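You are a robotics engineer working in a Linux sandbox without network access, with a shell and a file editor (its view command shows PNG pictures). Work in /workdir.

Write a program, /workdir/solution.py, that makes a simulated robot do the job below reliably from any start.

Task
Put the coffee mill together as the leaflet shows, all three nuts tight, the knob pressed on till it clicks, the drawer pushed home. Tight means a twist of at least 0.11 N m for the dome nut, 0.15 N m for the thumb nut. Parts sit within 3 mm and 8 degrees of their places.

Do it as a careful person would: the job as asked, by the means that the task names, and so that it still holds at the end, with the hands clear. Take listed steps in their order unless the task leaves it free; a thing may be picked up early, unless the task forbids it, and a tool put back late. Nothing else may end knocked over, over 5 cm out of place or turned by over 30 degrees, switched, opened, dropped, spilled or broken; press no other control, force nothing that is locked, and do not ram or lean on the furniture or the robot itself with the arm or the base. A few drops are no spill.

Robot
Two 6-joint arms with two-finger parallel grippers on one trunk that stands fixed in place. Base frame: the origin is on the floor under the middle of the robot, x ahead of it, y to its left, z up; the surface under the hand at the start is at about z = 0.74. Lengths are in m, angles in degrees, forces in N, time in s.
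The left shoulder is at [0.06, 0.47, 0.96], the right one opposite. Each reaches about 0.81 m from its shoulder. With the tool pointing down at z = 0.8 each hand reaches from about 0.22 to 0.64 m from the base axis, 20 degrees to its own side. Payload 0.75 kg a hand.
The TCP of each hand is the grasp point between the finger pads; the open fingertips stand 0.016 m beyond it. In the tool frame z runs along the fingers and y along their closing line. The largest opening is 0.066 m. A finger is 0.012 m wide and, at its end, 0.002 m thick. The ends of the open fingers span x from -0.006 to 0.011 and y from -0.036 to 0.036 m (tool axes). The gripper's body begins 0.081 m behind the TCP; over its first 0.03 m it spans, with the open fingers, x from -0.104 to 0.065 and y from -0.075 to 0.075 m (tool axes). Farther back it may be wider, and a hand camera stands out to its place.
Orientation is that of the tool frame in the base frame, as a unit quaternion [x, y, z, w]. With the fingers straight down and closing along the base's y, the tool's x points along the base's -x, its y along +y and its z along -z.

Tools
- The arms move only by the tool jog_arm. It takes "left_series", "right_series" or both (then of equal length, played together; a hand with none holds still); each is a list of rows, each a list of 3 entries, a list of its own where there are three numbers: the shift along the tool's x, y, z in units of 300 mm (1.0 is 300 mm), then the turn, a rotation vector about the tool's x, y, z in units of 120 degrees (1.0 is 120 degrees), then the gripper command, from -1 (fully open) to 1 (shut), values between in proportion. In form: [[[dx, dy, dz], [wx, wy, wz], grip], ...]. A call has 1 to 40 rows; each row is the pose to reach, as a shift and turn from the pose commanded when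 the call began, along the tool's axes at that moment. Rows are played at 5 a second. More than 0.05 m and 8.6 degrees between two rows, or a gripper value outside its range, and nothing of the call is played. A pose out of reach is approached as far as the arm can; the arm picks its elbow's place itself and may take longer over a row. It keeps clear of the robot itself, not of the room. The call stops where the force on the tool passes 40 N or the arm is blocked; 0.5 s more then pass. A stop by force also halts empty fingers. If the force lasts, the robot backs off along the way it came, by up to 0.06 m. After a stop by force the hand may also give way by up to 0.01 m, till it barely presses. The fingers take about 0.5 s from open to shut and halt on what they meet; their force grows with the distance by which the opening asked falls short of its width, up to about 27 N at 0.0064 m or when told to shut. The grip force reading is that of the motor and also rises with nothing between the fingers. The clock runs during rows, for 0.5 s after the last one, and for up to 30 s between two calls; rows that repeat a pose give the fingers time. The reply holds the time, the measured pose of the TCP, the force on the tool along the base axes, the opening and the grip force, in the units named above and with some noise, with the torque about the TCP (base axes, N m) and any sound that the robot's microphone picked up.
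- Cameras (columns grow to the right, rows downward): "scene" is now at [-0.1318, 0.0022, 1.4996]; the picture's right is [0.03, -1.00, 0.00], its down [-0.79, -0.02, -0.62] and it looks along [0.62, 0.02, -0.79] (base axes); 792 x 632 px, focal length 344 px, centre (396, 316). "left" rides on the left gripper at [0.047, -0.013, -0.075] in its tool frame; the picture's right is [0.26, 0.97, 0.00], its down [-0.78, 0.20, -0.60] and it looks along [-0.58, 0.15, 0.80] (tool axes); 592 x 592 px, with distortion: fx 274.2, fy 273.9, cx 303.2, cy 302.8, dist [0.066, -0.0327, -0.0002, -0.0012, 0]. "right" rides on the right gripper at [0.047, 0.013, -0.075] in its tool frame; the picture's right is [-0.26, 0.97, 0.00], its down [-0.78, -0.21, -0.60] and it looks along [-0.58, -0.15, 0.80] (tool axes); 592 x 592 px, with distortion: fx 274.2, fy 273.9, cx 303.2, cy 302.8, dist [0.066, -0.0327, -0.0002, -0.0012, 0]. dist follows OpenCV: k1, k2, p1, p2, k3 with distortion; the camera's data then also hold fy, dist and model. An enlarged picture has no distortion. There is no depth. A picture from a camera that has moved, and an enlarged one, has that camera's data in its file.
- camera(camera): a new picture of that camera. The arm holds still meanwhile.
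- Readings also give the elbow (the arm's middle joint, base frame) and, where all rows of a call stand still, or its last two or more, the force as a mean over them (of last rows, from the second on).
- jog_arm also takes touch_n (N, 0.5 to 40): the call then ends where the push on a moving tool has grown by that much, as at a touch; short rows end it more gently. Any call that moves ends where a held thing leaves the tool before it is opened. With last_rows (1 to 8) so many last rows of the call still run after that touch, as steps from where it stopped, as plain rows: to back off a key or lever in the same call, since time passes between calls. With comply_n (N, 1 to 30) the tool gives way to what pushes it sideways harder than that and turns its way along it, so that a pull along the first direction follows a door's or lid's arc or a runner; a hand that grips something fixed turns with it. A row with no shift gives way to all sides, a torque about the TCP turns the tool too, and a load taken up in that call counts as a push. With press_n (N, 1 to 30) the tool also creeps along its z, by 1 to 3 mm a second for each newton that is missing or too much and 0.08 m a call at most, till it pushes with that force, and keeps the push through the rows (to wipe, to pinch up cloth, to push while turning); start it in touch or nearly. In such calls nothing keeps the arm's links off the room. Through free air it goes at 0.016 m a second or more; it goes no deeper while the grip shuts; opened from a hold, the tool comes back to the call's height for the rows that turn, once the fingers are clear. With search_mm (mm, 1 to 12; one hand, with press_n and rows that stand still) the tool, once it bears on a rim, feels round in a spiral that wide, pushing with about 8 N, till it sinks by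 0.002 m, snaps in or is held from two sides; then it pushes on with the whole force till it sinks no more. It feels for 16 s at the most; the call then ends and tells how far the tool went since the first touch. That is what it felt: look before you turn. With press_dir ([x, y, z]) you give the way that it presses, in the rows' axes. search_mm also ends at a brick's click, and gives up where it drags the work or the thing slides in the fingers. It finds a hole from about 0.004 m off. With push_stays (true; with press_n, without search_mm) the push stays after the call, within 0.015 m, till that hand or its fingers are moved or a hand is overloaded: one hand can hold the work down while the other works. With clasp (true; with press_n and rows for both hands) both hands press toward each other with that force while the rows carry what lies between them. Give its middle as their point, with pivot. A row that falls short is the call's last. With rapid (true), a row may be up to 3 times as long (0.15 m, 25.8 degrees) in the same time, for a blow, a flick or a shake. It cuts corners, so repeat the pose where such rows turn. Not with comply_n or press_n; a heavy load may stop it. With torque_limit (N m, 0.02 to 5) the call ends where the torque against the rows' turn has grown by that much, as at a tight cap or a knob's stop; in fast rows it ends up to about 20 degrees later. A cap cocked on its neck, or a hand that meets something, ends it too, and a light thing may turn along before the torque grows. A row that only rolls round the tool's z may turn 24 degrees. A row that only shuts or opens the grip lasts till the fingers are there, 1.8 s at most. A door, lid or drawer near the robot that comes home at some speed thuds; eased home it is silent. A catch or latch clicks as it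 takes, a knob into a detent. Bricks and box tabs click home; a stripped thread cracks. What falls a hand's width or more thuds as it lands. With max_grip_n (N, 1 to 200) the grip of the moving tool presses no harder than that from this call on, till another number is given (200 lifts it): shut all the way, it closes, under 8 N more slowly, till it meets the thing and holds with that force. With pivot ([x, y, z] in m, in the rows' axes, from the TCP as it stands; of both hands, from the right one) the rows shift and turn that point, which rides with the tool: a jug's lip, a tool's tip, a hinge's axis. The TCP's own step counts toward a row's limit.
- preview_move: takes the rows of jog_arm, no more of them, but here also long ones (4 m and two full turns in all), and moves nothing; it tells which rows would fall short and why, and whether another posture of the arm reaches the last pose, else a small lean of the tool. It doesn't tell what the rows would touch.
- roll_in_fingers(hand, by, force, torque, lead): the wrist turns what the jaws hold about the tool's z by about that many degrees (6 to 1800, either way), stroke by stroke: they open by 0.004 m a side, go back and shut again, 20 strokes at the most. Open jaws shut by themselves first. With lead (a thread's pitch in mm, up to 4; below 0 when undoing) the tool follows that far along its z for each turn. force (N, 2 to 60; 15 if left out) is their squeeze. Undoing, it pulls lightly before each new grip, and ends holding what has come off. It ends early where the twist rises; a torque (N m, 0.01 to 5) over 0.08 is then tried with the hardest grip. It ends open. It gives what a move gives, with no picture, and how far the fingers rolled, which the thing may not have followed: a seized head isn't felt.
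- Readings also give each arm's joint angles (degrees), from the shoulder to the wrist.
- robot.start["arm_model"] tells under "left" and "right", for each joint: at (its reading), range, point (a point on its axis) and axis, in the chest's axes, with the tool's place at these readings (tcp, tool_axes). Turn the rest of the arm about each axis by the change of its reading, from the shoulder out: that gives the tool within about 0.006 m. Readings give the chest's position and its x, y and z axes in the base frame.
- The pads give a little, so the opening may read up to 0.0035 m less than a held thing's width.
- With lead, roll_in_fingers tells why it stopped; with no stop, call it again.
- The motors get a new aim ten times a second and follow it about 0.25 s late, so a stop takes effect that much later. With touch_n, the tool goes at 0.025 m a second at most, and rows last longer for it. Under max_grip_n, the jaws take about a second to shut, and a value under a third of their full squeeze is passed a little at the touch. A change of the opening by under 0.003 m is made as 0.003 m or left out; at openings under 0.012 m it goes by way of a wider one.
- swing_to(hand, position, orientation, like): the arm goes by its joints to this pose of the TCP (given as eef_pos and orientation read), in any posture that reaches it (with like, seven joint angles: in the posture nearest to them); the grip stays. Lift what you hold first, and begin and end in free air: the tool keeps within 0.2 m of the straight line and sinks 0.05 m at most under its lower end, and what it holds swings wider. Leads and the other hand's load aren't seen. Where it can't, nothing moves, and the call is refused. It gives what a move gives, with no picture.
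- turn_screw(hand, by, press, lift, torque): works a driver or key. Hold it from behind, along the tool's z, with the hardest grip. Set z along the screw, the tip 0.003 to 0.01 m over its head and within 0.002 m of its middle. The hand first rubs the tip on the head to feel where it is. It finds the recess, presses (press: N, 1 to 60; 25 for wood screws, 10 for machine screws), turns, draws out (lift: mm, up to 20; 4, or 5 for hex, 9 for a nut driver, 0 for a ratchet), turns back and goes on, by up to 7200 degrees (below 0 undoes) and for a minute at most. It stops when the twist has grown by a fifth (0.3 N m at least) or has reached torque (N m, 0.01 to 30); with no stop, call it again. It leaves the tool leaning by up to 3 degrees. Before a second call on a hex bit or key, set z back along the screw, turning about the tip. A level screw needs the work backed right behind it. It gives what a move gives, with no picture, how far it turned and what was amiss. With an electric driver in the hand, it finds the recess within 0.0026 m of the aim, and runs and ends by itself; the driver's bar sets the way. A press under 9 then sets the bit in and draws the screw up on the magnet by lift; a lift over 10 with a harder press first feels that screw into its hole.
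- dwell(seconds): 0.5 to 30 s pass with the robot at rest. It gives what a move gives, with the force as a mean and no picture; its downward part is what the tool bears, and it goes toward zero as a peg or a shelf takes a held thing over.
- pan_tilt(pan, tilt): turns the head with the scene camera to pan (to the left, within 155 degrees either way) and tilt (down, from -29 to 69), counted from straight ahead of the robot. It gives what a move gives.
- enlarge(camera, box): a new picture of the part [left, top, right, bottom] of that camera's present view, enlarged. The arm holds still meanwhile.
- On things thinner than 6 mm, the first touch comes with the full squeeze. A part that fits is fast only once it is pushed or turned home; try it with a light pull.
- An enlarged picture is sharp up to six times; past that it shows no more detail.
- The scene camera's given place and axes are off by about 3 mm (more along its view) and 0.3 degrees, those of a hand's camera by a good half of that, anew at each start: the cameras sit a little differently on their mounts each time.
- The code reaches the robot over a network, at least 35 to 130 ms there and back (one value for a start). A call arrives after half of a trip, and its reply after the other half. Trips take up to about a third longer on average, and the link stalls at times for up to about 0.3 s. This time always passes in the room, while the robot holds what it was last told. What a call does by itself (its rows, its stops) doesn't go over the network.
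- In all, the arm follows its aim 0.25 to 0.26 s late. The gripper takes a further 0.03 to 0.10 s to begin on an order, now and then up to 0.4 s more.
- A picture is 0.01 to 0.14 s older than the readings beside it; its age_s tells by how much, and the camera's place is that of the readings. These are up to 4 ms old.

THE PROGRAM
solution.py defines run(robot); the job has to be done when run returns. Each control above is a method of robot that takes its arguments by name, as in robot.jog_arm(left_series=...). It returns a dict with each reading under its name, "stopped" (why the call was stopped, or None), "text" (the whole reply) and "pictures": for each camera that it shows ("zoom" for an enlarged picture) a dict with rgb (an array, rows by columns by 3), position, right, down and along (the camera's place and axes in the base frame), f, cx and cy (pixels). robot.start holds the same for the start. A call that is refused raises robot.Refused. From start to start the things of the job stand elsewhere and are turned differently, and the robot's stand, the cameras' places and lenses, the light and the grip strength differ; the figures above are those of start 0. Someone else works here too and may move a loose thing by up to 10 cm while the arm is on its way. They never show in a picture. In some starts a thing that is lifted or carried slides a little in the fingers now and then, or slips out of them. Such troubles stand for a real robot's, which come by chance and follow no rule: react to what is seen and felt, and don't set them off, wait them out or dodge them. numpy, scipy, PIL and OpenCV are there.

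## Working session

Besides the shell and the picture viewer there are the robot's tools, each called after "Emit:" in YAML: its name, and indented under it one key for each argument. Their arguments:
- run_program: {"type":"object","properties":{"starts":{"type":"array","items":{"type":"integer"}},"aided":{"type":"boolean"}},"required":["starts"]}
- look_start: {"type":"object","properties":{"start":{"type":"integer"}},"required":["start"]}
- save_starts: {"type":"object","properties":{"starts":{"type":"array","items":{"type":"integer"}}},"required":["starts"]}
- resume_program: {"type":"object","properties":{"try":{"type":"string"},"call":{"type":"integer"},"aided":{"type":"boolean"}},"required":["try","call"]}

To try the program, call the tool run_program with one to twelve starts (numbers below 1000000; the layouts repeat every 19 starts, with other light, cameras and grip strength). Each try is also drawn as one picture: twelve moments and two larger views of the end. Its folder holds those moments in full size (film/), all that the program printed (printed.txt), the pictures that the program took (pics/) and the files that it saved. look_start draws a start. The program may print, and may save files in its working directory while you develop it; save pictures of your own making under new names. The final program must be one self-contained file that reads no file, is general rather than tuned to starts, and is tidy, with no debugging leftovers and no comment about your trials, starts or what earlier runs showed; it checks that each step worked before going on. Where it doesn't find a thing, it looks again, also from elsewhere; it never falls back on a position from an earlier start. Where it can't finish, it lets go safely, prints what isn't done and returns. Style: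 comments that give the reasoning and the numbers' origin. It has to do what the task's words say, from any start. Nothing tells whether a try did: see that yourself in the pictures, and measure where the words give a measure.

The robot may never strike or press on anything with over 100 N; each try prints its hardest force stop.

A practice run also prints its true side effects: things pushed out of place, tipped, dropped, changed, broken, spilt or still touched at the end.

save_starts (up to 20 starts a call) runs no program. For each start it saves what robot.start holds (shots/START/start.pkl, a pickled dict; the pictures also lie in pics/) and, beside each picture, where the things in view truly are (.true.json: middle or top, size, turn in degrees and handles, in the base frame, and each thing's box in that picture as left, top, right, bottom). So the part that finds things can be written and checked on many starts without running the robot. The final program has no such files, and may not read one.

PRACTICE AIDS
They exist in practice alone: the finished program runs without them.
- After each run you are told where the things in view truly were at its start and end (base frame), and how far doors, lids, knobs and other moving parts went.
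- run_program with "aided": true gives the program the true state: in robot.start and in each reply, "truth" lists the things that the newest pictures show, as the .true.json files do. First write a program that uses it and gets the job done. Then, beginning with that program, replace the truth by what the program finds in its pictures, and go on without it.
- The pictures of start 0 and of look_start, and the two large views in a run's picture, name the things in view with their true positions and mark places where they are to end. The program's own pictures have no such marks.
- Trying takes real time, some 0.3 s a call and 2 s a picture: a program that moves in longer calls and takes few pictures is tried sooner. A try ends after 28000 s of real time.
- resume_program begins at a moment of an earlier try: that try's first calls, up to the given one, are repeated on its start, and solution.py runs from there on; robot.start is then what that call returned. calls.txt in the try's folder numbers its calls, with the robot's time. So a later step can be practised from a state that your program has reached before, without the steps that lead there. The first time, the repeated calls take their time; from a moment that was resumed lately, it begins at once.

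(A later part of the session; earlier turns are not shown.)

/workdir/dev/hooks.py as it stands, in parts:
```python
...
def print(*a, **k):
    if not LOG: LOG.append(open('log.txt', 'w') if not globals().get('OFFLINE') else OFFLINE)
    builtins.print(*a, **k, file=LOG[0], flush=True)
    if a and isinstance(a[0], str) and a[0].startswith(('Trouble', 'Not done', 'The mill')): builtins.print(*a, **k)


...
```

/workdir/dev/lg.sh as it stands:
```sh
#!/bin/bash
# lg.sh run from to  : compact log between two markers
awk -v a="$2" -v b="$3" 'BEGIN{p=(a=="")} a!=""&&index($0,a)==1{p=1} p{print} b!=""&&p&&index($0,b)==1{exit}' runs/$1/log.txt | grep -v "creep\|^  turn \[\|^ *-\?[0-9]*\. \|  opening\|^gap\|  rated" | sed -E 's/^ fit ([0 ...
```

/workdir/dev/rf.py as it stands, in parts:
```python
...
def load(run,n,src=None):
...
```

View /tmp/m.png

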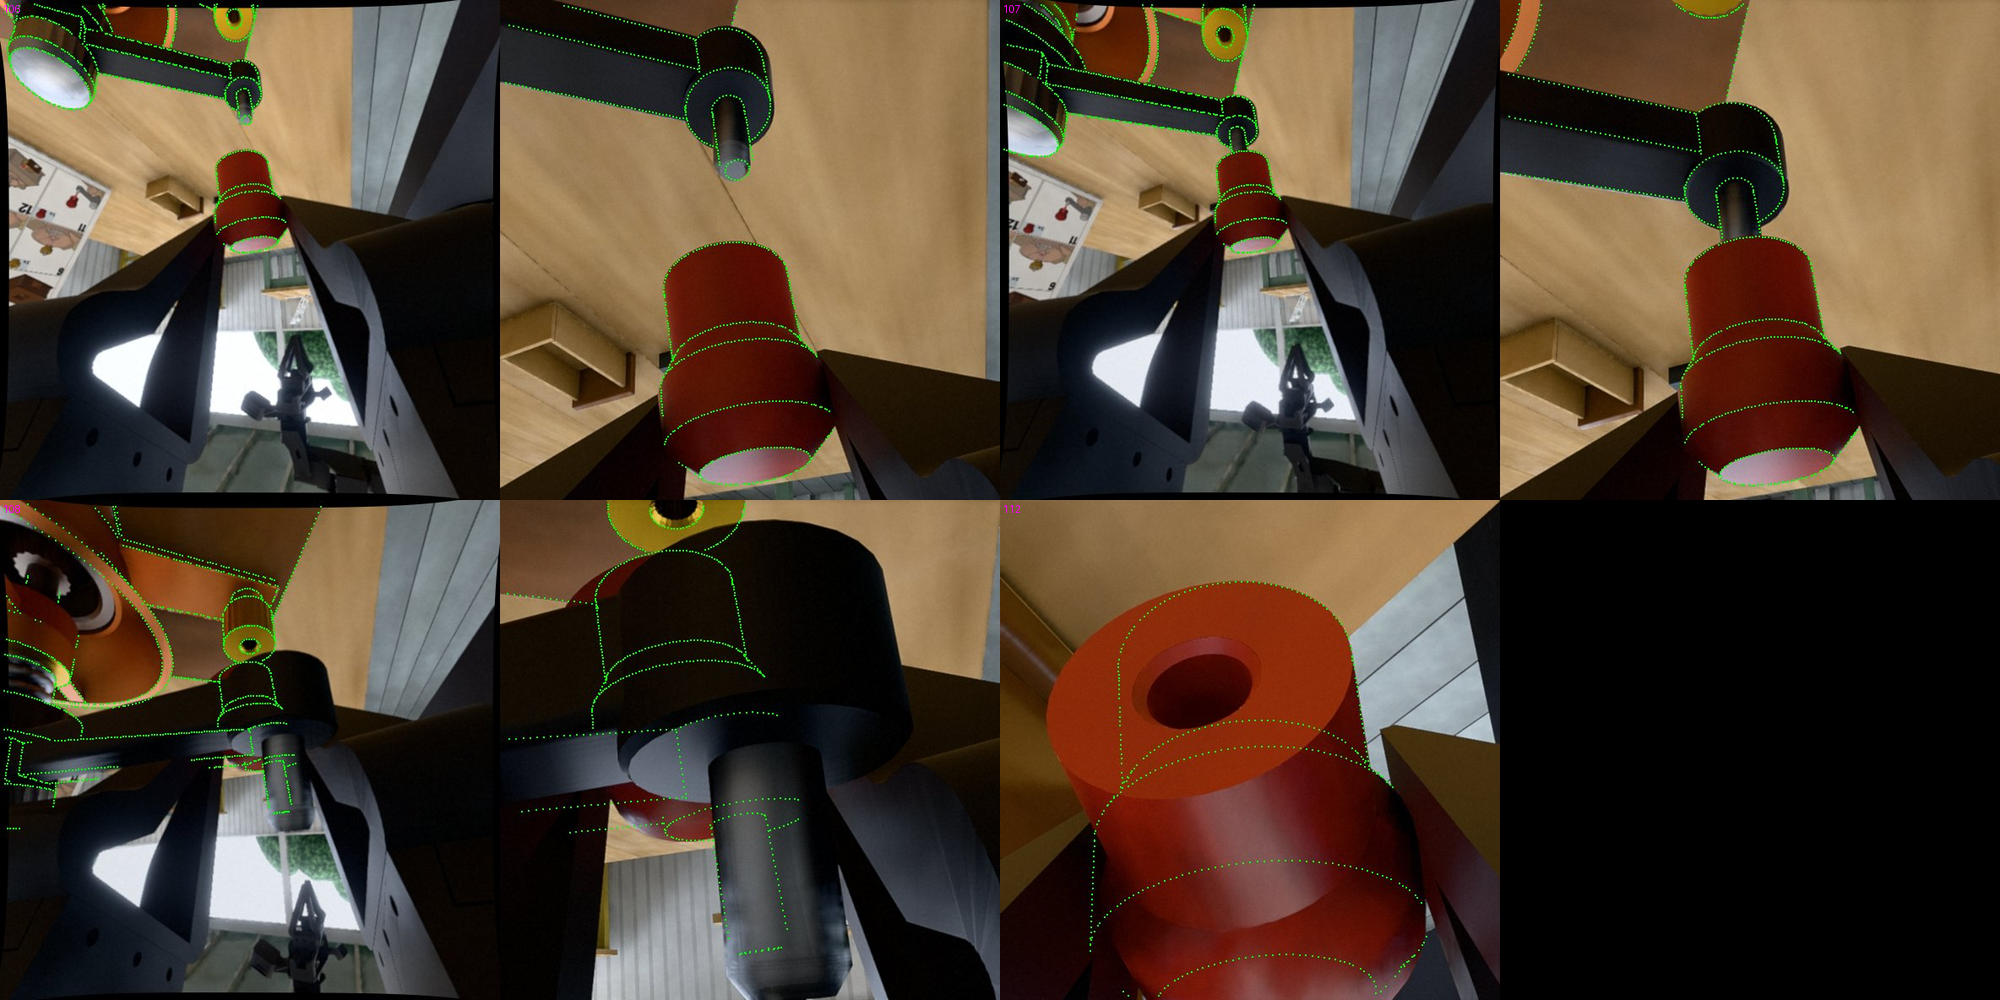

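```bash
cd /workdir; awk '/ fit 106 /{p=1} p{print} / fit 108 /{exit}' runs/040_start10/log.txt | cut -c1-420
```

```text
 fit 106 call 810 t 1371.4: case [-0.4 -0.7 -0.4] [ 0.  0.1 -0.2]; cone burr [0. 0. 0.] [-0.1 0. -0.8]; crank [0. 0. 0.2] [1.1 0.4 0. ]; knob [-0.1 -0.1 0.2] [ 0. -0.4 -0. ] | case:1.00(16)/1.00(4) hopper:0.90(42)/0.00(0) knob:0.73(199)/0.87(390) ring:0.00(0)/0.00(0) crank:0.92(321)/0.49(331) collar:0.78(36)/0.00(0) dome:0.98(206)/0.00(0) spring:0.00(0)/0.00(0) bush:0.75(4)/0.00(0) thumb:0.00(0)/0.00(0) thumb:0.75(68
   creep [ -1.5   3.6 -28.1] [ 0.7  1.  -0. ] lead [-0.9  2.4  8. ] f [-4.4 -9.6 -0.3]
   creep [  0.2  -0.7 -23.1] [-0.1  0.6  0.2] lead [-0.1  1.4  3.1] f [2.2 1.4 5.7]
   creep [  1.7  -1.3 -20.1] [-0.2  0.4 -0.6] lead [1.7 0.5 4.1] f [-1.   0.   4.1]
   creep [  1.1  -0.9 -18. ] [-0.   0.2 -0.4] lead [1.8 0.2 4.2] f [-1.   0.1  4.8]
   creep [  1.   -0.5 -16.9] [-0.1  0.1 -0.2] lead [2.3 0.2 3.3] f [0.8 1.  4.8]
   creep [ -0.1   0.3 -14.8] [-0.   0.  -0.1] lead [1.7 0.8 3.4] f [0.  1.6 4.4]
   creep [ -0.6  -0.3 -12.6] [ 0.   0.  -0.1] lead [-0.2  1.   3.6] f [1.6 0.6 4.8]
   creep [ -0.7   0.2 -10.8] [-0.1  0.   0.1] lead [-0.6  1.4  3.4] f [1.5 1.1 5.2]
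   creep [-0.9  0.3 -9.1] [0.  0.1 0.2] lead [-1.1  1.5  3.1] f [1.8 1.6 5.6]
   creep [-0.5  0.3 -6.9] [-0.   0.1  0.3] lead [-1.1  1.6  3.2] f [1.9 0.3 5.4]
   creep [ 0.1  0.3 -4.5] [0.  0.1 0.3] lead [-0.5  1.6  3.7] f [1.2 0.8 4.9]
   creep [ 1.7 -0.1 -2.2] [ 0.1 -0.1 -0.3] lead [1.4 1.2 4. ] f [-2.9 -4.1  2.1]
   creep [ 1.8 -0.3 -2.1] [ 0.  -0.2 -0.3] lead [2.3 1.  3.5] f [-4.2 -5.   2.1]
   creep [ 1.2 -0.7 -2.2] [-0.2 -0.1  0. ] lead [2.6 0.6 2.8] f [-1.2 -3.8  4.6]
   creep [ 1.2 -1.  -2.1] [-0.2 -0.1  0. ] lead [ 3.1 -0.   2.3] f [-0.7  0.4  6.3]
   creep [ 1.2 -1.1 -2. ] [-0.3 -0.2 -0. ] lead [ 3.7 -0.6  1.8] f [-1.9 -0.7  5.1]
   creep [ 1.  -1.3 -2.1] [-0.2 -0.  -0. ] lead [ 4.1 -1.2  1.1] f [-0.5  1.6  6.3]
   creep [ 0.6 -1.6 -2.1] [-0.4  0.  -0.1] lead [ 4.3 -2.   0.5] f [-0.8  2.5  7.4]
   creep [ 0.5 -1.6 -2. ] [-0.4  0.  -0.1] lead [ 4.5 -2.7 -0. ] f [-0.1  4.8  8.6]
   creep [ 0.9 -1.5 -1.7] [-0.4 -0.   0.3] lead [ 5.1 -3.4 -0.3] f [-1.2  2.7  6.8]
   creep [ 0.9 -1.5 -1.7] [-0.3  0.   0.1] lead [ 5.6 -4.1 -0.9] f [-4.4  0.1  5.5]
   creep [ 0.9 -1.6 -1.7] [-0.4  0.1  0. ] lead [ 6.1 -4.9 -1.5] f [-0.8  6.5  8.2]
   creep [ 1.  -1.5 -1.6] [-0.3  0.1 -0.2] lead [ 6.7 -5.6 -2. ] f [0.1 8.  9.6]
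   creep [ 1.4 -1.3 -1.5] [-0.2 -0.1 -0.1] lead [ 7.5 -6.1 -2.5] f [-6.  -2.1  5.2]
   creep [ 1.3 -1.1 -1.6] [-0.1 -0.1 -0.1] lead [ 8.1 -6.6 -3.2] f [-3.5  4.4  6.9]
   creep [ 1.1 -1.  -1.6] [-0.1 -0.1 -0.1] lead [ 8.5 -7.  -3.8] f [-5.7  1.6  8.5]
   creep [ 1.  -0.9 -1.6] [-0.1 -0.1 -0.1] lead [ 8.9 -7.4 -4.4] f [-0.2  7.7 12. ]
   creep [ 1.  -0.8 -1.6] [-0.1 -0.1 -0.1] lead [ 9.4 -7.8 -5. ] f [-2.4  5.5 10.2]
   creep [ 0.9 -0.6 -1.7] [-0.1 -0.1 -0.1] lead [ 9.8 -8.  -5.7] f [-2.2  7.7 11.9]
   creep [ 0.8 -0.7 -1.8] [-0.2 -0.  -0.1] lead [10.1 -8.3 -6.4] f [ 0.  11.4 13.3]
gate [ 0.8 -0.7 -2.8]
   creep [  1.8  -1.6 -16.7] [-0.2  0.  -0. ] lead [10.1 -8.3 -6.4] f [ 0.  11.4 13.3]
   creep [  1.4  -2.  -16.6] [-0.5  0.1  0.1] lead [10.  -8.8 -8.2] f [-0.2 11.  12.9]
   creep [  0.9  -2.6 -16.5] [-0.6  0.3 -0. ] lead [  9.8  -9.6 -10.1] f [-0.2 11.9 15.1]
left 16.5 [-0.2 11.9 15.1]
 fit 107 call 843 t 1398.3: case [ 0.6 -0.1 -0.1] [ 0.1 -0.2 0.2]; cone burr [0. 0. 0.] [-0.2 0.3 -1.3]; crank [-0. -0.2 0.1] [1.1 0.1 0. ]; knob [-0.1 0. -0.1] [-0.6 0.2 0.2] | case:0.96(25)/1.00(17) hopper:0.92(85)/1.00(27) knob:0.76(199)/0.86(390) ring:0.00(0)/0.00(0) crank:0.84(334)/0.67(294) collar:0.99(67)/0.00(0) dome:0.95(128)/0.00(0) spring:0.93(14)/0.00(0) bush:0.18(22)/0.00(0) thumb:0.00(0)/0.00(0) thumb:0
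height knob [ 0.9 -1.8 16.6] 0.1 0
   [844 jog_arm] stopped in row 6 (right hand): it sank and bears again, or is held from two sides; the commanded pose is now the measured one the right tool went since the first touch: [0.0085, -0.0036, -0.063] | stopped in row 6 (right hand): it sank and bears again, or is held from two sides; the commanded pose is now the measured one
 fit 108 call 848 t 1419.5: case [ 1.1 -0. -0.8] [0.2 0.1 0.1]; cone burr [-0. 0. 0.] [-0.2 -0.6 8.4]; crank [-0. -0.1 -0.2] [-1.1 0.  0. ]; knob [-3.8 -0. -1.1] [ 0.  0.2 -0. ] | case:0.93(54)/0.80(15) hopper:0.91(341)/0.00(0) knob:0.10(115)/0.05(262) ring:0.91(11)/0.00(0) crank:0.41(330)/0.20(222) collar:0.49(55)/0.00(0) dome:0.68(31)/0.00(0) spring:0.53(32)/0.00(0) bush:0.89(46)/0.00(0) thumb:0.00(0)/0.00(0) thumb
```

```bash
cd /workdir; bash dev/lg.sh 040_start18 "=== s05" "" 140 | grep -v "^turn\|^hand" | head -170
```

```text
=== s05 at call 238 t 285.8 cpu 59
plan thumb nut left 0.92 tilt 10 10
F39 c240 t294 thumb:0.94(301)
F40 c243 t297 thumb:0.84(315)
pick thumb nut left miss [-0.6 -0.9 1.1] [ 0.2 -0.1 0. ]
F41 c252 t305 thumb:0.79(229)
F42 c255 t312 case:0.89(133)/0.92(59) thumb:0.69(100)/0.89(231) 
gate [ 0. 0.3 -1.1]
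left 5.0 [ 2.6 -2. 9.5]
F43 c272 t326 case:0.99(84)/0.93(28) thumb:0.77(100)/0.89(230) 
height thumb nut [-0.8 3.1 9.7] 0.8 0
F44 c276 t330 case:0.87(116)/0.68(59) thumb:0.77(100)/0.88(231) 
gate [-0.3 0.5 -1.2]
left 4.0 [ 7.9 -3.8 9.3]
F45 c293 t344 case:1.00(84)/0.93(30) thumb:0.80(100)/0.90(231) 
height thumb nut [0.1 3.3 9.7] 0.7 0
F46 c297 t348 case:0.88(123)/0.70(61) thumb:0.80(100)/0.88(232) 
gate [ 0.1 0.4 -0.2]
left 3.5 [12.3 -8.2 11.2]
F47 c316 t363 case:0.99(86)/0.93(30) thumb:0.76(101)/0.88(236) 
height thumb nut [1.2 3.3 9.4] 2.7 0
F48 c320 t367 case:0.93(120)/0.71(63) thumb:0.83(101)/0.89(236) 
gate [-0.5 0.4 0.1]
left 3.8 [ 9.8 -6.2 8.8]
F49 c337 t381 case:1.00(83)/0.94(32) thumb:0.74(101)/0.88(236) 
height thumb nut [0.5 3.2 9.8] 0.7 0
F50 c341 t385 case:0.98(125)/0.95(65) thumb:0.83(100)/0.92(236) 
gate [ 0.1 -0.6 -0.9]
left 4.0 [ 7.6 -3.2 9. ]
F51 c356 t397 case:1.00(82)/1.00(28) thumb:0.64(100)/0.87(236) 
height thumb nut [0.3 1.9 9.3] 0.2 0
 [357 jog_arm] stopped in row 6 (left hand): it sank and bears again, or is held from two sides; the commanded pose is now the measured one 
F52 c361 t412 case:0.96(80)/1.00(24) thumb:0.83(107)/0.83(214) 
height thumb nut [-0.2 -0.1 6.8] 0.4 0
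F53 c366 t417 case:0.98(125)/1.00(31) thumb:0.87(105)/0.78(305) 
 TRUE thumb nut [-70.1 -1.2 90. ] yaw 76 tilt 0 | mine [-70. -0.3 90.5] 91 
height thumb nut [-0. -0.3 6.5] 0.4 0
F54 c369 t425 case:0.83(380)/0.33(33) thumb:0.90(94)/0.83(276) 
 TRUE thumb nut [-70.1 -1.2 90. ] yaw 76 tilt 0 | mine [-70.1 -0.3 91.2] 91 
height thumb nut [-0.1 -0.3 7.2] 0.0 0
height thumb nut [-0.1 -0.3 7.2] 0.0 0
 [379 jog_arm] None left hand out of reach, approached as far as the arm can: row 4 (row 4: joint 6 at its end (1 is at the shoulder); short
 [383 jog_arm] None left hand out of reach, approached as far as the arm can: row 4 (row 4: joint 6 at its end (1 is at the shoulder); short
 [387 jog_arm] None left hand out of reach, approached as far as the arm can: row 4 (row 4: joint 6 at its end (1 is at the shoulder); short
F55 c391 t449 case:0.80(341)/0.00(0) thumb:0.86(132)/0.74(300) 
 TRUE thumb nut [-70.1 -1.2 90. ] yaw -70 tilt 0 | mine [-70.1 -0.3 90.5] 91 
height thumb nut [-0.1 -0.3 6.5] 0.0 0
 [393 jog_arm] None left hand out of reach, approached as far as the arm can: row 4 (row 4: joint 6 at its end (1 is at the shoulder); short
 [397 jog_arm] None left hand out of reach, approached as far as the arm can: row 4 (row 4: joint 6 at its end (1 is at the shoulder); short
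 [401 jog_arm] None left hand out of reach, approached as far as the arm can: row 4 (row 4: joint 6 at its end (1 is at the shoulder); short
F56 c405 t466 case:0.82(341)/0.00(0) thumb:0.89(131)/0.75(298) 
 TRUE thumb nut [-70.3 -0.2 89. ] yaw 141 tilt 0 | mine [-70.2 -0.1 89.7] 91 
height thumb nut [-0.2 -0.1 5.7] 0.0 0
 [407 jog_arm] None left hand out of reach, approached as far as the arm can: row 4 (row 4: joint 6 at its end (1 is at the shoulder); short
 [411 jog_arm] None left hand out of reach, approached as far as the arm can: row 4 (row 4: joint 6 at its end (1 is at the shoulder); short
 [415 jog_arm] None left hand out of reach, approached as far as the arm can: row 4 (row 4: joint 6 at its end (1 is at the shoulder); short
F57 c419 t485 case:0.80(341)/0.00(0) thumb:0.88(130)/0.71(295) 
 TRUE thumb nut [-70.1 -1.2 89. ] yaw -5 tilt 0 | mine [-70.5 -0.2 89.3] 91 
height thumb nut [-0.5 -0.2 5.3] 0.0 0
height thumb nut [-0.5 -0.2 5.3] 0.0 0
 [421 jog_arm] None left hand out of reach, approached as far as the arm can: row 4 (row 4: joint 6 at its end (1 is at the shoulder); short
 [425 jog_arm] None left hand out of reach, approached as far as the arm can: row 4 (row 4: joint 6 at its end (1 is at the shoulder); short
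 [429 jog_arm] None left hand out of reach, approached as far as the arm can: row 4 (row 4: joint 6 at its end (1 is at the shoulder); short
F58 c433 t502 case:0.80(343)/0.00(0) thumb:0.91(130)/0.68(295) 
 TRUE thumb nut [-70.1 0. 88. ] yaw -153 tilt 0 | mine [-70.5 -0.2 88.9] 91 
height thumb nut [-0.5 -0.2 4.9] 0.0 0
height thumb nut [-0.5 -0.2 4.9] 0.0 0
 [435 jog_arm] None left hand out of reach, approached as far as the arm can: row 4 (row 4: joint 6 at its end (1 is at the shoulder); short
 [439 jog_arm] None left hand out of reach, approached as far as the arm can: row 4 (row 4: joint 6 at its end (1 is at the shoulder); short
 [443 jog_arm] None left hand out of reach, approached as far as the arm can: row 4 (row 4: joint 6 at its end (1 is at the shoulder); short
F59 c447 t520 case:0.78(342)/0.00(0) thumb:0.87(135)/0.63(297) 
 TRUE thumb nut [-70.1 0. 88. ] yaw 58 tilt 0 | mine [-70.4 -0.2 88.7] 91 
height thumb nut [-0.4 -0.2 4.7] 0.0 0
height thumb nut [-0.4 -0.2 4.7] 0.0 0
 [449 jog_arm] None left hand out of reach, approached as far as the arm can: row 4 (row 4: joint 6 at its end (1 is at the shoulder); short
 [453 jog_arm] None left hand out of reach, approached as far as the arm can: row 4 (row 4: joint 6 at its end (1 is at the shoulder); short
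 [457 jog_arm] None left hand out of reach, approached as far as the arm can: row 4 (row 4: joint 6 at its end (1 is at the shoulder); short
F60 c461 t538 case:0.81(340)/0.00(0) thumb:0.88(128)/0.69(295) 
 TRUE thumb nut [-70.1 0. 88. ] yaw -88 tilt 0 | mine [-70.4 -0.1 88.3] 91 
height thumb nut [-0.4 -0.1 4.3] 0.0 0
height thumb nut [-0.4 -0.1 4.3] 0.0 0
 [463 jog_arm] None left hand out of reach, approached as far as the arm can: row 4 (row 4: joint 6 at its end (1 is at the shoulder); short
 [467 jog_arm] None left hand out of reach, approached as far as the arm can: row 4 (row 4: joint 6 at its end (1 is at the shoulder); short
 [471 jog_arm] None left hand out of reach, approached as far as the arm can: row 4 (row 4: joint 6 at its end (1 is at the shoulder); short
F61 c475 t555 case:0.80(340)/0.00(0) thumb:0.92(130)/0.74(295) 
 TRUE thumb nut [-70.1 0. 87. ] yaw 126 tilt 0 | mine [-70.3 -0.1 87.7] 91 
height thumb nut [-0.3 -0.1 3.7] 0.0 0
 [477 jog_arm] None left hand out of reach, approached as far as the arm can: row 4 (row 4: joint 6 at its end (1 is at the shoulder); short
 [481 jog_arm] None left hand out of reach, approached as far as the arm can: row 4 (row 4: joint 6 at its end (1 is at the shoulder); short
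 [485 jog_arm] None left hand out of reach, approached as far as the arm can: row 4 (row 4: joint 6 at its end (1 is at the shoulder); short
F62 c489 t572 case:0.77(340)/0.00(0) thumb:0.84(129)/0.66(292) 
 TRUE thumb nut [-70.1 0. 87. ] yaw -16 tilt 0 | mine [-70.3 -0.1 87.5] 91 
height thumb nut [-0.3 -0.1 3.5] 0.0 0
Trouble: the thumb nut does not get tight.
F63 c508 t604 case:0.98(176)/1.00(32) thumb:0.80(75)/0.94(268) 
 TRUE thumb nut [-70.1 0. 87. ] yaw -16 tilt 0 | mine [-70. -0.2 87.5] 91 
height thumb nut [ 0. -0.2 3.5] 0.4 0
F64 c512 t616 case:0.82(383)/0.58(53) thumb:0.90(94)/0.84(276) 
 TRUE thumb nut [-70.1 0. 87. ] yaw -16 tilt 0 | mine [-70.2 -0.2 88.1] 91 
height thumb nut [-0.2 -0.2 4.1] 0.0 0
height thumb nut [-0.2 -0.2 4.1] 0.0 0
 [518 jog_arm] None left hand out of reach, approached as far as the arm can: row 4 (row 4: joint 6 at its end (1 is at the shoulder); short
 [522 jog_arm] None left hand out of reach, approached as far as the arm can: row 4 (row 4: joint 6 at its end (1 is at the shoulder); short
 [526 jog_arm] None left hand out of reach, approached as far as the arm can: row 4 (row 4: joint 6 at its end (1 is at the shoulder); short
F65 c530 t637 case:0.79(339)/0.00(0) thumb:0.88(133)/0.76(298) 
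 TRUE thumb nut [-68.9 -0.7 86. ] yaw -156 tilt 0 | mine [-70.4 -0.2 87.3] 91 
height thumb nut [-0.4 -0.2 3.3] 0.0 0
 [532 jog_arm] None left hand out of reach, approached as far as the arm can: row 4 (row 4: joint 6 at its end (1 is at the shoulder); short
 [536 jog_arm] None left hand out of reach, approached as far as the arm can: row 4 (row 4: joint 6 at its end (1 is at the shoulder); short
 [540 jog_arm] None left hand out of reach, approached as far as the arm can: row 4 (row 4: joint 6 at its end (1 is at the shoulder); short
F66 c544 t655 case:0.83(340)/0.00(0) thumb:0.89(131)/0.67(300) 
 TRUE thumb nut [-70.1 0. 86. ] yaw 60 tilt 0 | mine [-70.4 -0.1 86.3] 91 
height thumb nut [-0.4 -0.1 2.3] 0.0 0
 [546 jog_arm] None left hand out of reach, approached as far as the arm can: row 4 (row 4: joint 6 at its end (1 is at the shoulder); short
 [550 jog_arm] None left hand out of reach, approached as far as the arm can: row 4 (row 4: joint 6 at its end (1 is at the shoulder); short
 [554 jog_arm] None left hand out of reach, approached as far as the arm can: row 4 (row 4: joint 6 at its end (1 is at the shoulder); short
F67 c558 t673 case:0.81(340)/0.00(0) thumb:0.92(132)/0.73(298) 
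 TRUE thumb nut [-70.1 0. 86. ] yaw -87 tilt 0 | mine [-70.4 -0.1 85.9] 91 
height thumb nut [-0.4 -0.1 1.9] 0.0 0
height thumb nut [-0.4 -0.1 1.9] 0.0 0
 [575 jog_arm] None left hand out of reach, approached as far as the arm can: row 4 (row 4: joint 6 at its end (1 is at the shoulder); short
 [579 jog_arm] None left hand out of reach, approached as far as the arm can: row 4 (row 4: joint 6 at its end (1 is at the shoulder); short
 [583 jog_arm] None left hand out of reach, approached as far as the arm can: row 4 (row 4: joint 6 at its end (1 is at the shoulder); short
F68 c587 t718 case:0.80(341)/0.00(0) thumb:0.88(127)/0.66(289) 
 TRUE thumb nut [-70.1 0. 85. ] yaw -15 tilt 0 | mine [-70.2 -0.1 85.4] 91 
height thumb nut [-0.2 -0.1 1.4] 0.0 0
height thumb nut [-0.2 -0.1 1.4] 0.0 0
 [604 jog_arm] None left hand out of reach, approached as far as the arm can: row 4 (row 4: joint 6 at its end (1 is at the shoulder); short
 [608 jog_arm] None left hand out of reach, approached as far as the arm can: row 4 (row 4: joint 6 at its end (1 is at the shoulder); short
 [612 jog_arm] None left hand out of reach, approached as far as the arm can: row 4 (row 4: joint 6 at its end (1 is at the shoulder); short
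F69 c616 t764 case:0.79(340)/0.00(0) thumb:0.90(127)/0.76(284) 
 TRUE thumb nut [-70.1 0. 84. ] yaw 68 tilt 0 | mine [-70.3 -0.2 84.7] 91 
height thumb nut [-0.3 -0.2 0.7] 0.0 0
 [618 jog_arm] stopped in row 4 (left hand): the torque grew by the amount asked; the commanded pose is now the measured one left hand out o
F70 c622 t770 case:0.83(337)/0.00(2) thumb:0.87(130)/0.70(284) 
 TRUE thumb nut [-70.1 0. 84. ] yaw 59 tilt 0 | mine [-70. -0.4 84.8] 91 
height thumb nut [-0. -0.4 0.8] 0.0 0
 [636 jog_arm] stopped in row 5 (left hand): the torque grew by the amount asked; the commanded pose is now the measured one stopped in row 
height thumb nut [-0. -0.4 0.8] 0.0 0
 [640 jog_arm] None left hand out of reach, approached as far as the arm can: row 4 (row 4: joint 6 at its end (1 is at the shoulder); short
F71 c644 t806 case:0.79(341)/0.00(0) thumb:0.88(130)/0.77(291) 
 TRUE thumb nut [-69.9 -0.9 84. ] yaw 53 tilt 0 | mine [-70.3 -0.3 85.2] 91 
height thumb nut [-0.3 -0.3 1.2] 0.0 0
 [646 jog_arm] stopped in row 5 (left hand): the torque grew by the amount asked; the commanded pose is now the measured one stopped in row 
 [650 jog_arm] stopped in row 5 (left hand): the torque grew by the amount asked; the commanded pose is now the measured one stopped in row 
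F72 c654 t817 case:0.79(336)/0.00(0) thumb:0.88(132)/0.68(294) 
 TRUE thumb nut [-69.9 -0.9 84. ] yaw 52 tilt 0 | mine [-70.1 -0.4 85.2] 91 
height thumb nut [-0.1 -0.4 1.2] 0.0 0
=== s06 at call 657 t 822.4 cpu 125
plan thumb nut left 0.13 tilt 0 0
F73 c659 t830 thumb:0.93(274)
F74 c662 t833 thumb:0.84(282)
pick thumb nut left miss [3.5 0.3 0.1] [-0. 0.8 0.1]
F75 c669 t839 thumb:0.77(246)
F76 c672 t843 case:0.85(351)/0.62(140) thumb:0.86(106)/0.94(244) thumb:0.00(0)/0.00(0) 
gate [-0.2 0. -1.7]
left 2.4 [ 3.9 -2.9 13.4]
F77 c688 t856 case:0.86(345)/0.32(76) thumb:0.75(108)/0.85(243) thumb:0.00(0)/0.00(0) 
height thumb nut [ 0.3 -0.2 7.9] 1.2 0
F78 c693 t861 case:0.85(349)/0.35(37) thumb:0.90(94)/0.86(278) thumb:0.80(15)/0.00(0) 
 TRUE thumb nut [69.9 0.9 90. ] yaw 170 tilt 0 | mine [70.2 -0.3 92.1] -150 
height thumb nut [ 0.2 -0.3 8.1] 0.7 0
F79 c696 t866 case:0.90(382)/0.52(25) thumb:0.85(93)/0.81(275) thumb:0.88(17)/0.00(0) 
 TRUE thumb nut [69.9 0.9 90. ] yaw 170 tilt 0 | mine [70. -0.7 92.2] -150 
height thumb nut [ 0. -0.7 8.2] 0.0 0
height thumb nut [ 0. -0.7 8.2] 0.0 0
F80 c714 t916 case:0.90(305)/0.00(2) thumb:0.83(129)/0.68(301) thumb:0.00(0)/0.00(0) 
 TRUE thumb nut [70.8 -0.1 88. ] yaw 84 tilt 0 | mine [70.1 -0.1 89.6] -150 
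height thumb nut [ 0.1 -0.1 5.6] 0.0 0
F81 c725 t960 case:0.89(298)/0.00(2) thumb:0.84(129)/0.68(302) thumb:0.00(0)/0.00(0) 
```

```bash
cd /workdir; for r in runs/03[3-5]_start* runs/040_start*; do echo "== $r"; grep "^plan\|^gate\|^height\|^left\|sank\|gives up\|Trouble\|^===" $r/log.txt | awk '/^plan/{printf "\n%s | ", $0; h=0} /^gate/{g=$0; h=1} /^height/{ if(h){sub(/height [a-z ]+/,"",$0); printf "%s -> %s ; ", g, $0; h=0} } /sank/{printf "SEARCH "; h=1; g=""} /Trouble/{printf "%s", $0}' | sed -E 's/ +/ /g; s/\[ /[/g; s/gate //g' | cut -c1-330; echo; done
```

```text
== runs/033_start19

== runs/034_start20

== runs/034_start21

== runs/034_start22

== runs/034_start23

== runs/034_start24

== runs/034_start25

== runs/034_start26

== runs/034_start27

== runs/034_start28

== runs/034_start29

== runs/034_start30

== runs/034_start31

== runs/035_start0
Trouble: the right arm was stopped on its way.
plan cone burr left 0.99 tilt 20 20 | [0.3 0.2 -0.7] -> [0.4 -0.5 2. ] 1.5 0 ; 
plan ring burr left 3.25 tilt 30 30 | [-0.3 0.5 0. ] -> [-0.7 1. 7. ] 0.3 0 ; [1.4 -0.9 0.6] -> [-0.5 1. 7.2] 0.1 0 ; SEARCH -> [-0.1 0.7 0.6] 1.6 0 ; 
plan hopper right 0.54 tilt 10 10 | Trouble: the hopper is not where it was seen.
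plan hopper right 0.29 tilt 10 10 | [0.2 0.6 -1.5] -> [-0.1 -0.9 0.9] 0.7 0 ; 
plan thumb nut right 1.51 tilt 20 20 | [-0.5 0.3 0.3] -> [-0.2 -0.6 6.5] 0.2 0 ; 
plan thumb nut left 0.72 tilt 10 10 | [-0.3 -0.3 -0.3] -> [0.3 0.8 8.4] 0.7 0 ; [-0.3 0.1 -1.6] -> [0.4 0.7 8.6] 0.7 0 ; SEARCH -> [-0. 0.3 7.6] 0.8 0 ; Trouble: the thumb nut does not get tight.Trouble: the thumb nut is not to be seen in its place.Trouble: a thumb nut is not to be seen.Trouble: a thumb nut is not to be seen.Tro

== runs/035_start2
Trouble: the collar is not where it was seen.Trouble: the collar has slipped in the fingers.Trouble: the collar has slipped in the fingers.Trouble: the collar has slipped in the fingers.Trouble: the collar has slipped in the fingers.Trouble: the collar has slipped in the fingers.Trouble: the collar has slipped in the fingers.

== runs/035_start3

plan cone burr left 0.01 tilt 0 0 | [0. -0.4 -0.9] -> [-0.1 0.6 1.9] 0.9 0 ; 
plan ring burr left 0.34 tilt 0 0 | [0.6 -1. 1. ] -> [-0.4 0.5 1.3] 0.8 0 ; 
plan hopper right 0.56 tilt 20 20 | [0.4 0.3 0.3] -> [1.3 -0.5 12.8] 1.2 0 ; [-0.2 -0.1 -0.5] -> [1. -0.5 12.9] 0.4 0 ; SEARCH -> [0.6 -0.1 0.9] 0.2 0 ; 
plan thumb nut left 2.07 tilt 15 15 | [-0.1 -0.3 -0.3] -> [-0.2 0.3 5.9] 0.3 0 ; 
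plan thumb nut right 1.88 tilt 15 15 | [0.4 1.1 0.5] -> [0. -0.2 6.4] 0.8 0 ; 
plan bush left 0.65 tilt 10 10 | [0.1 -0. 1.9] -> [-1.2 -1.2 10.5] 0.5 0 ; [0.4 0.3 -1.1] -> [0.1 0. 9.5] 0.1 0 ; SEARCH -> [-0.2 -0.6 0.6] 1.0 0 ; 
plan spring left 0.38 tilt 10 10 | [-0.1 0.3 -0.5] -> [1.8 0.9 1.1] 1.1 0 ; 
plan collar right 1.38 tilt 0 0 | Trouble: the collar has slipped in the fingers.Trouble: the collar has slipped in the fingers.Trouble: the collar has slipped in the fingers.
plan collar right 1.34 tilt 0 0 | Trouble: the collar has slipped in the fingers.Trouble: the collar has slipped in the fingers.
plan collar right 0.52 tilt 10 10 | [0.2 0.2 0.2] -> [-0.4 0.3 -1.1] 1.1 0 ; 
plan crank right 0.75 tilt 10 10 | [-0.2 -0.2 -0.4] -> [0.2 -0.7 2.3] 1.2 0 ; 
plan dome nut right 0.41 tilt 10 10 | [0.3 -0.5 -1.2] -> [-0.3 0.4 6.7] 0.4 0 ; 
plan knob right 5.47 tilt 22 60 | [-0.2 0.4 -0.8] -> [-0.5 0.1 2.2] 1.5 0 ; Trouble: the knob is not to be seen in its place.Trouble: the knob is not to be seen.Trouble: the knob is not to be seen.Trouble: the knob is not to be seen.Trouble: the knob is not to be seen.Trouble: the knob is not to be seen.

== runs/035_start8

plan cone burr left 0.32 tilt 10 10 | [-0.1 0.3 -0.8] -> [0.3 -0. 2.2] 0.7 0 ; 
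plan ring burr left 1.47 tilt 10 10 | [-1.3 1. 0.1] -> [-1.1 1. 7.6] 0.5 0 ; [0.7 -0.7 0.3] -> [0.8 -0. 1.1] 0.4 0 ; 
plan hopper right 0.29 tilt 10 10 | [-0.3 -0.3 -1.7] -> [0.5 -0.5 1.3] 0.4 0 ; 
plan thumb nut right 0.15 tilt 10 10 | [0.3 1.5 1.9] -> [-0.3 -0.3 6.8] 0.2 0 ; 
plan thumb nut left 0.03 tilt 0 0 | [-0.3 0. -1.1] -> [0.2 -0.2 7.5] 0.4 0 ; 
plan bush left 0.77 tilt 10 10 | [-0.1 -0.5 -0.2] -> [0. 0. 1.6] 1.0 0 ; 
plan spring left 0.65 tilt 10 10 | [0.4 -0.4 1. ] -> [0.8 0.6 1.1] 2.6 0 ; 
plan collar right 0.71 tilt 0 0 | [0.4 -0. 0.1] -> [0. 0.2 0.4] 0.6 0 ; 
plan crank right 0.7 tilt 10 10 | Trouble: the crank is not where it was seen.
plan crank right 1.08 tilt 10 10 | [-0.2 0.4 0.5] -> [-0.4 0. 2.3] 1.8 0 ; 
plan dome nut right 1.04 tilt 0 0 | [-0. 0.3 -1.7] -> [-0. 0.9 6.2] 0.3 0 ; 
plan knob right 3.72 tilt 42 40 | [-0.2 0.6 1. ] -> [-0.1 0.5 2.5] 0.1 0 ; Trouble: the knob is not pressed on.

== runs/040_start1
Trouble: the case does not get within reach.
plan cone burr left 0.03 tilt 0 0 | [0.2 -0.6 -0.9] -> [-0. 0.4 1. ] 0.6 0 ; 
plan ring burr left 0.51 tilt 20 20 | [-0.3 -0.1 -0.9] -> [0.8 -1.7 6.7] 0.8 0 ; SEARCH -> [0.3 0.4 0.7] 0.2 -1 ; 
plan hopper right 2.5 tilt 20 20 | [1.4 0.8 0.6] -> [0.5 -0.1 0.8] 0.6 -1 ; 
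plan thumb nut left 0.27 tilt 0 0 | [0.3 -0.4 -0.3] -> [-0.1 -0.2 6.2] 0.7 0 ; 
plan thumb nut left 2.11 tilt 10 10 | Trouble: the thumb nut is not where it was seen.
plan thumb nut left 2.11 tilt 10 10 | Trouble: the fingers met something above the thumb nut.
plan thumb nut left 1.95 tilt 10 10 | Trouble: the fingers met something above the thumb nut.

== runs/040_start10

plan cone burr left 0.44 tilt 10 10 | [0.3 1. 0.4] -> [1.2 0.4 1.4] 2.4 0 ; 
plan ring burr left 1.5 tilt 20 20 | [0.3 0.1 -0.1] -> [1.6 -0.4 0.9] 0.2 -1 ; 
plan hopper right 0.78 tilt 20 20 | [-0.2 -0. -1.1] -> [-0.3 -0.7 1.6] 0.9 0 ; 
plan thumb nut right 0.23 tilt 0 0 | [-0.4 -0.6 -1.8] -> [-0.5 -3.3 9.4] 0.6 0 ; [1. 0.5 1.1] -> [0.2 -0.2 6.4] 0.8 0 ; 
plan thumb nut left 0.01 tilt 0 0 | [-0.1 -0.2 -1.5] -> [0.4 1.1 7.5] 0.7 0 ; 
plan bush left 2.25 tilt 20 20 | [-0. -0.1 1.4] -> [0.1 -0.4 1.6] 0.2 0 ; 
plan spring left 2.35 tilt 20 20 | [0.3 0.5 -0.1] -> [-0.6 0.7 2.7] 4.5 0 ; 
plan collar right 1.11 tilt 0 0 | [0.7 -0.1 -0.9] -> [0.6 -0. -1. ] 0.4 0 ; 
plan crank right 0.6 tilt 10 10 | [0.1 0.5 -1.1] -> [-0.1 -0.6 3.3] 0.8 0 ; 
plan dome nut right 0.67 tilt 10 10 | [0.2 -0. -1.5] -> [0.1 0.6 6.6] 0.6 0 ; 
plan knob right 4.08 tilt 42 40 | [0.8 -0.7 -2.8] -> [0.9 -1.8 16.6] 0.1 0 ; SEARCH Trouble: the knob has slipped in the fingers.Trouble: no hand can take the knob to its place.Trouble: no hand can take the knob to its place.

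== runs/040_start17

plan cone burr left 0.03 tilt 0 0 | [-0.1 0.7 -0.8] -> [0.6 0.3 2. ] 1.1 0 ; 
plan ring burr left 0.2 tilt 10 10 | [0.5 0.8 0.7] -> [0.2 -0.5 1.5] 0.6 0 ; 
plan hopper right 1.29 tilt 20 20 | [0.1 0.5 -0.3] -> [0.7 -0.8 1.1] 0.2 0 ; 
plan thumb nut right 0.51 tilt 20 20 | [0.4 -0. -1.7] -> [-0. -0.1 7.1] 0.2 0 ; 
plan thumb nut left 0.0 tilt 0 0 | [0.1 0.6 -0.5] -> [0.4 -0.3 7.4] 0.3 0 ; 
plan bush left 0.38 tilt 10 10 | [0.5 -0.2 -1.2] -> [-0.4 -0.7 1.8] 0.8 0 ; 
plan spring left 0.37 tilt 0 0 | Trouble: there is no room for the fingers round the spring.Trouble: no hand can take the spring to its place.Trouble: no hand can take the spring to its place.

== runs/040_start18

plan cone burr left 0.01 tilt 0 0 | [0.5 -0.7 0.1] -> [0.7 0.4 1.8] 4.0 0 ; 
plan ring burr left 0.01 tilt 0 0 | [-0.3 -0.2 -0.2] -> [0.2 -0.4 1. ] 0.5 0 ; 
plan hopper left 2.57 tilt 30 30 | [0.1 -0.6 -1.8] -> [0.1 0.8 1.2] 0.3 0 ; 
plan thumb nut left 0.92 tilt 10 10 | [0. 0.3 -1.1] -> [-0.8 3.1 9.7] 0.8 0 ; [-0.3 0.5 -1.2] -> [0.1 3.3 9.7] 0.7 0 ; [0.1 0.4 -0.2] -> [1.2 3.3 9.4] 2.7 0 ; [-0.5 0.4 0.1] -> [0.5 3.2 9.8] 0.7 0 ; [0.1 -0.6 -0.9] -> [0.3 1.9 9.3] 0.2 0 ; SEARCH -> [-0.2 -0.1 6.8] 0.4 0 ; Trouble: the thumb nut does not get tight.
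plan thumb nut left 0.13 tilt 0 0 | [-0.2 0. -1.7] -> [0.3 -0.2 7.9] 1.2 0 ; 
plan bush left 0.07 tilt 0 0 | [0.4 -0.2 -1.4] -> [0.2 1.9 10.2] 0.5 0 ; SEARCH -> [-0.5 2.1 9.9] 1.3 0 ; [-0.1 0.1 -0.8] -> [-1.1 1.9 55.1] 0.7 0 ; [0.5 -0. -1.5] -> [0.5 2.3 13. ] 2.8 0 ; [0.6 -0.1 1.7] -> [0.3 2.4 13.4] 0.4 0 ; [-0.1 -0.1 0.1] -> [0.7 2. 14. ] 0.1 0 ; Trouble: the bush does not go into its place.Trouble: ther
grep: runs/033_start19/log.txt: No such file or directory
grep: runs/034_start20/log.txt: No such file or directory
grep: runs/034_start21/log.txt: No such file or directory
grep: runs/034_start22/log.txt: No such file or directory
grep: runs/034_start23/log.txt: No such file or directory
grep: runs/034_start24/log.txt: No such file or directory
grep: runs/034_start25/log.txt: No such file or directory
grep: runs/034_start26/log.txt: No such file or directory
grep: runs/034_start27/log.txt: No such file or directory
grep: runs/034_start28/log.txt: No such file or directory
grep: runs/034_start29/log.txt: No such file or directory
grep: runs/034_start30/log.txt: No such file or directory
grep: runs/034_start31/log.txt: No such file or directory
```

```bash
cd /workdir; python - <<'E'
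import json,glob
seen={}
for n in range(19):
    for f in glob.glob(f'shots/{n}/pics/*scene*.true.json'):
        for t in json.load(open(f))['things']:
            if t['centre'][0]<1 and t['foot_top_z'][0]>0.743: print(n,t['name'],t['centre'],t['foot_top_z'],t['tilt'])
            if n==0: print({k:v for k,v in t.items() if k!='box'})
E
```

```text
{'name': 'mill case', 'centre': [0.414, 0.022, 0.786], 'size': [0.176, 0.136, 0.093], 'yaw': -87.0, 'tilt': 0, 'foot_top_z': [0.74, 0.833]}
{'name': 'cone burr', 'centre': [0.498, 0.165, 0.796], 'size': [0.028, 0.028, 0.112], 'yaw': 35.0, 'tilt': 0, 'foot_top_z': [0.74, 0.852]}
{'name': 'ring burr', 'centre': [0.309, 0.328, 0.751], 'size': [0.046, 0.046, 0.022], 'yaw': 58.0, 'tilt': 0, 'foot_top_z': [0.74, 0.762]}
{'name': 'bean hopper', 'centre': [0.627, -0.275, 0.759], 'size': [0.162, 0.082, 0.038], 'yaw': -20.0, 'tilt': 0, 'foot_top_z': [0.74, 0.778]}
{'name': 'shaft bush', 'centre': [0.598, 0.236, 0.749], 'size': [0.022, 0.022, 0.018], 'yaw': 125.0, 'tilt': 0, 'foot_top_z': [0.74, 0.758]}
{'name': 'burr spring', 'centre': [0.45, 0.328, 0.748], 'size': [0.015, 0.015, 0.016], 'yaw': -17.0, 'tilt': 0, 'foot_top_z': [0.74, 0.756]}
{'name': 'thrust collar', 'centre': [0.415, -0.384, 0.744], 'size': [0.032, 0.032, 0.009], 'yaw': -62.0, 'tilt': 0, 'foot_top_z': [0.74, 0.749]}
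{'name': 'mill crank', 'centre': [0.352, -0.258, 0.752], 'size': [0.09, 0.018, 0.025], 'yaw': -51.0, 'tilt': 0, 'foot_top_z': [0.74, 0.765]}
{'name': 'grounds drawer', 'centre': [0.344, 0.219, 0.76], 'size': [0.066, 0.112, 0.04], 'yaw': -8.0, 'tilt': 0, 'foot_top_z': [0.74, 0.78]}
{'name': 'thumb nut', 'centre': [0.413, 0.407, 0.751], 'size': [0.021, 0.021, 0.022], 'yaw': 20.0, 'tilt': 0, 'foot_top_z': [0.74, 0.762]}
{'name': 'dome nut', 'centre': [0.357, -0.137, 0.748], 'size': [0.024, 0.024, 0.016], 'yaw': 158.0, 'tilt': 0, 'foot_top_z': [0.74, 0.756]}
{'name': 'crank knob', 'centre': [0.459, -0.146, 0.753], 'size': [0.028, 0.028, 0.034], 'yaw': -41.0, 'tilt': 81, 'foot_top_z': [0.737, 0.77]}
{'name': 'parts block', 'centre': [0.5, 0.39, 0.752], 'size': [0.14, 0.048, 0.024], 'yaw': -90.0, 'tilt': 0, 'foot_top_z': [0.74, 0.764]}
17 burr spring [0.432, 0.468, 0.764] [0.756, 0.772] 0
```

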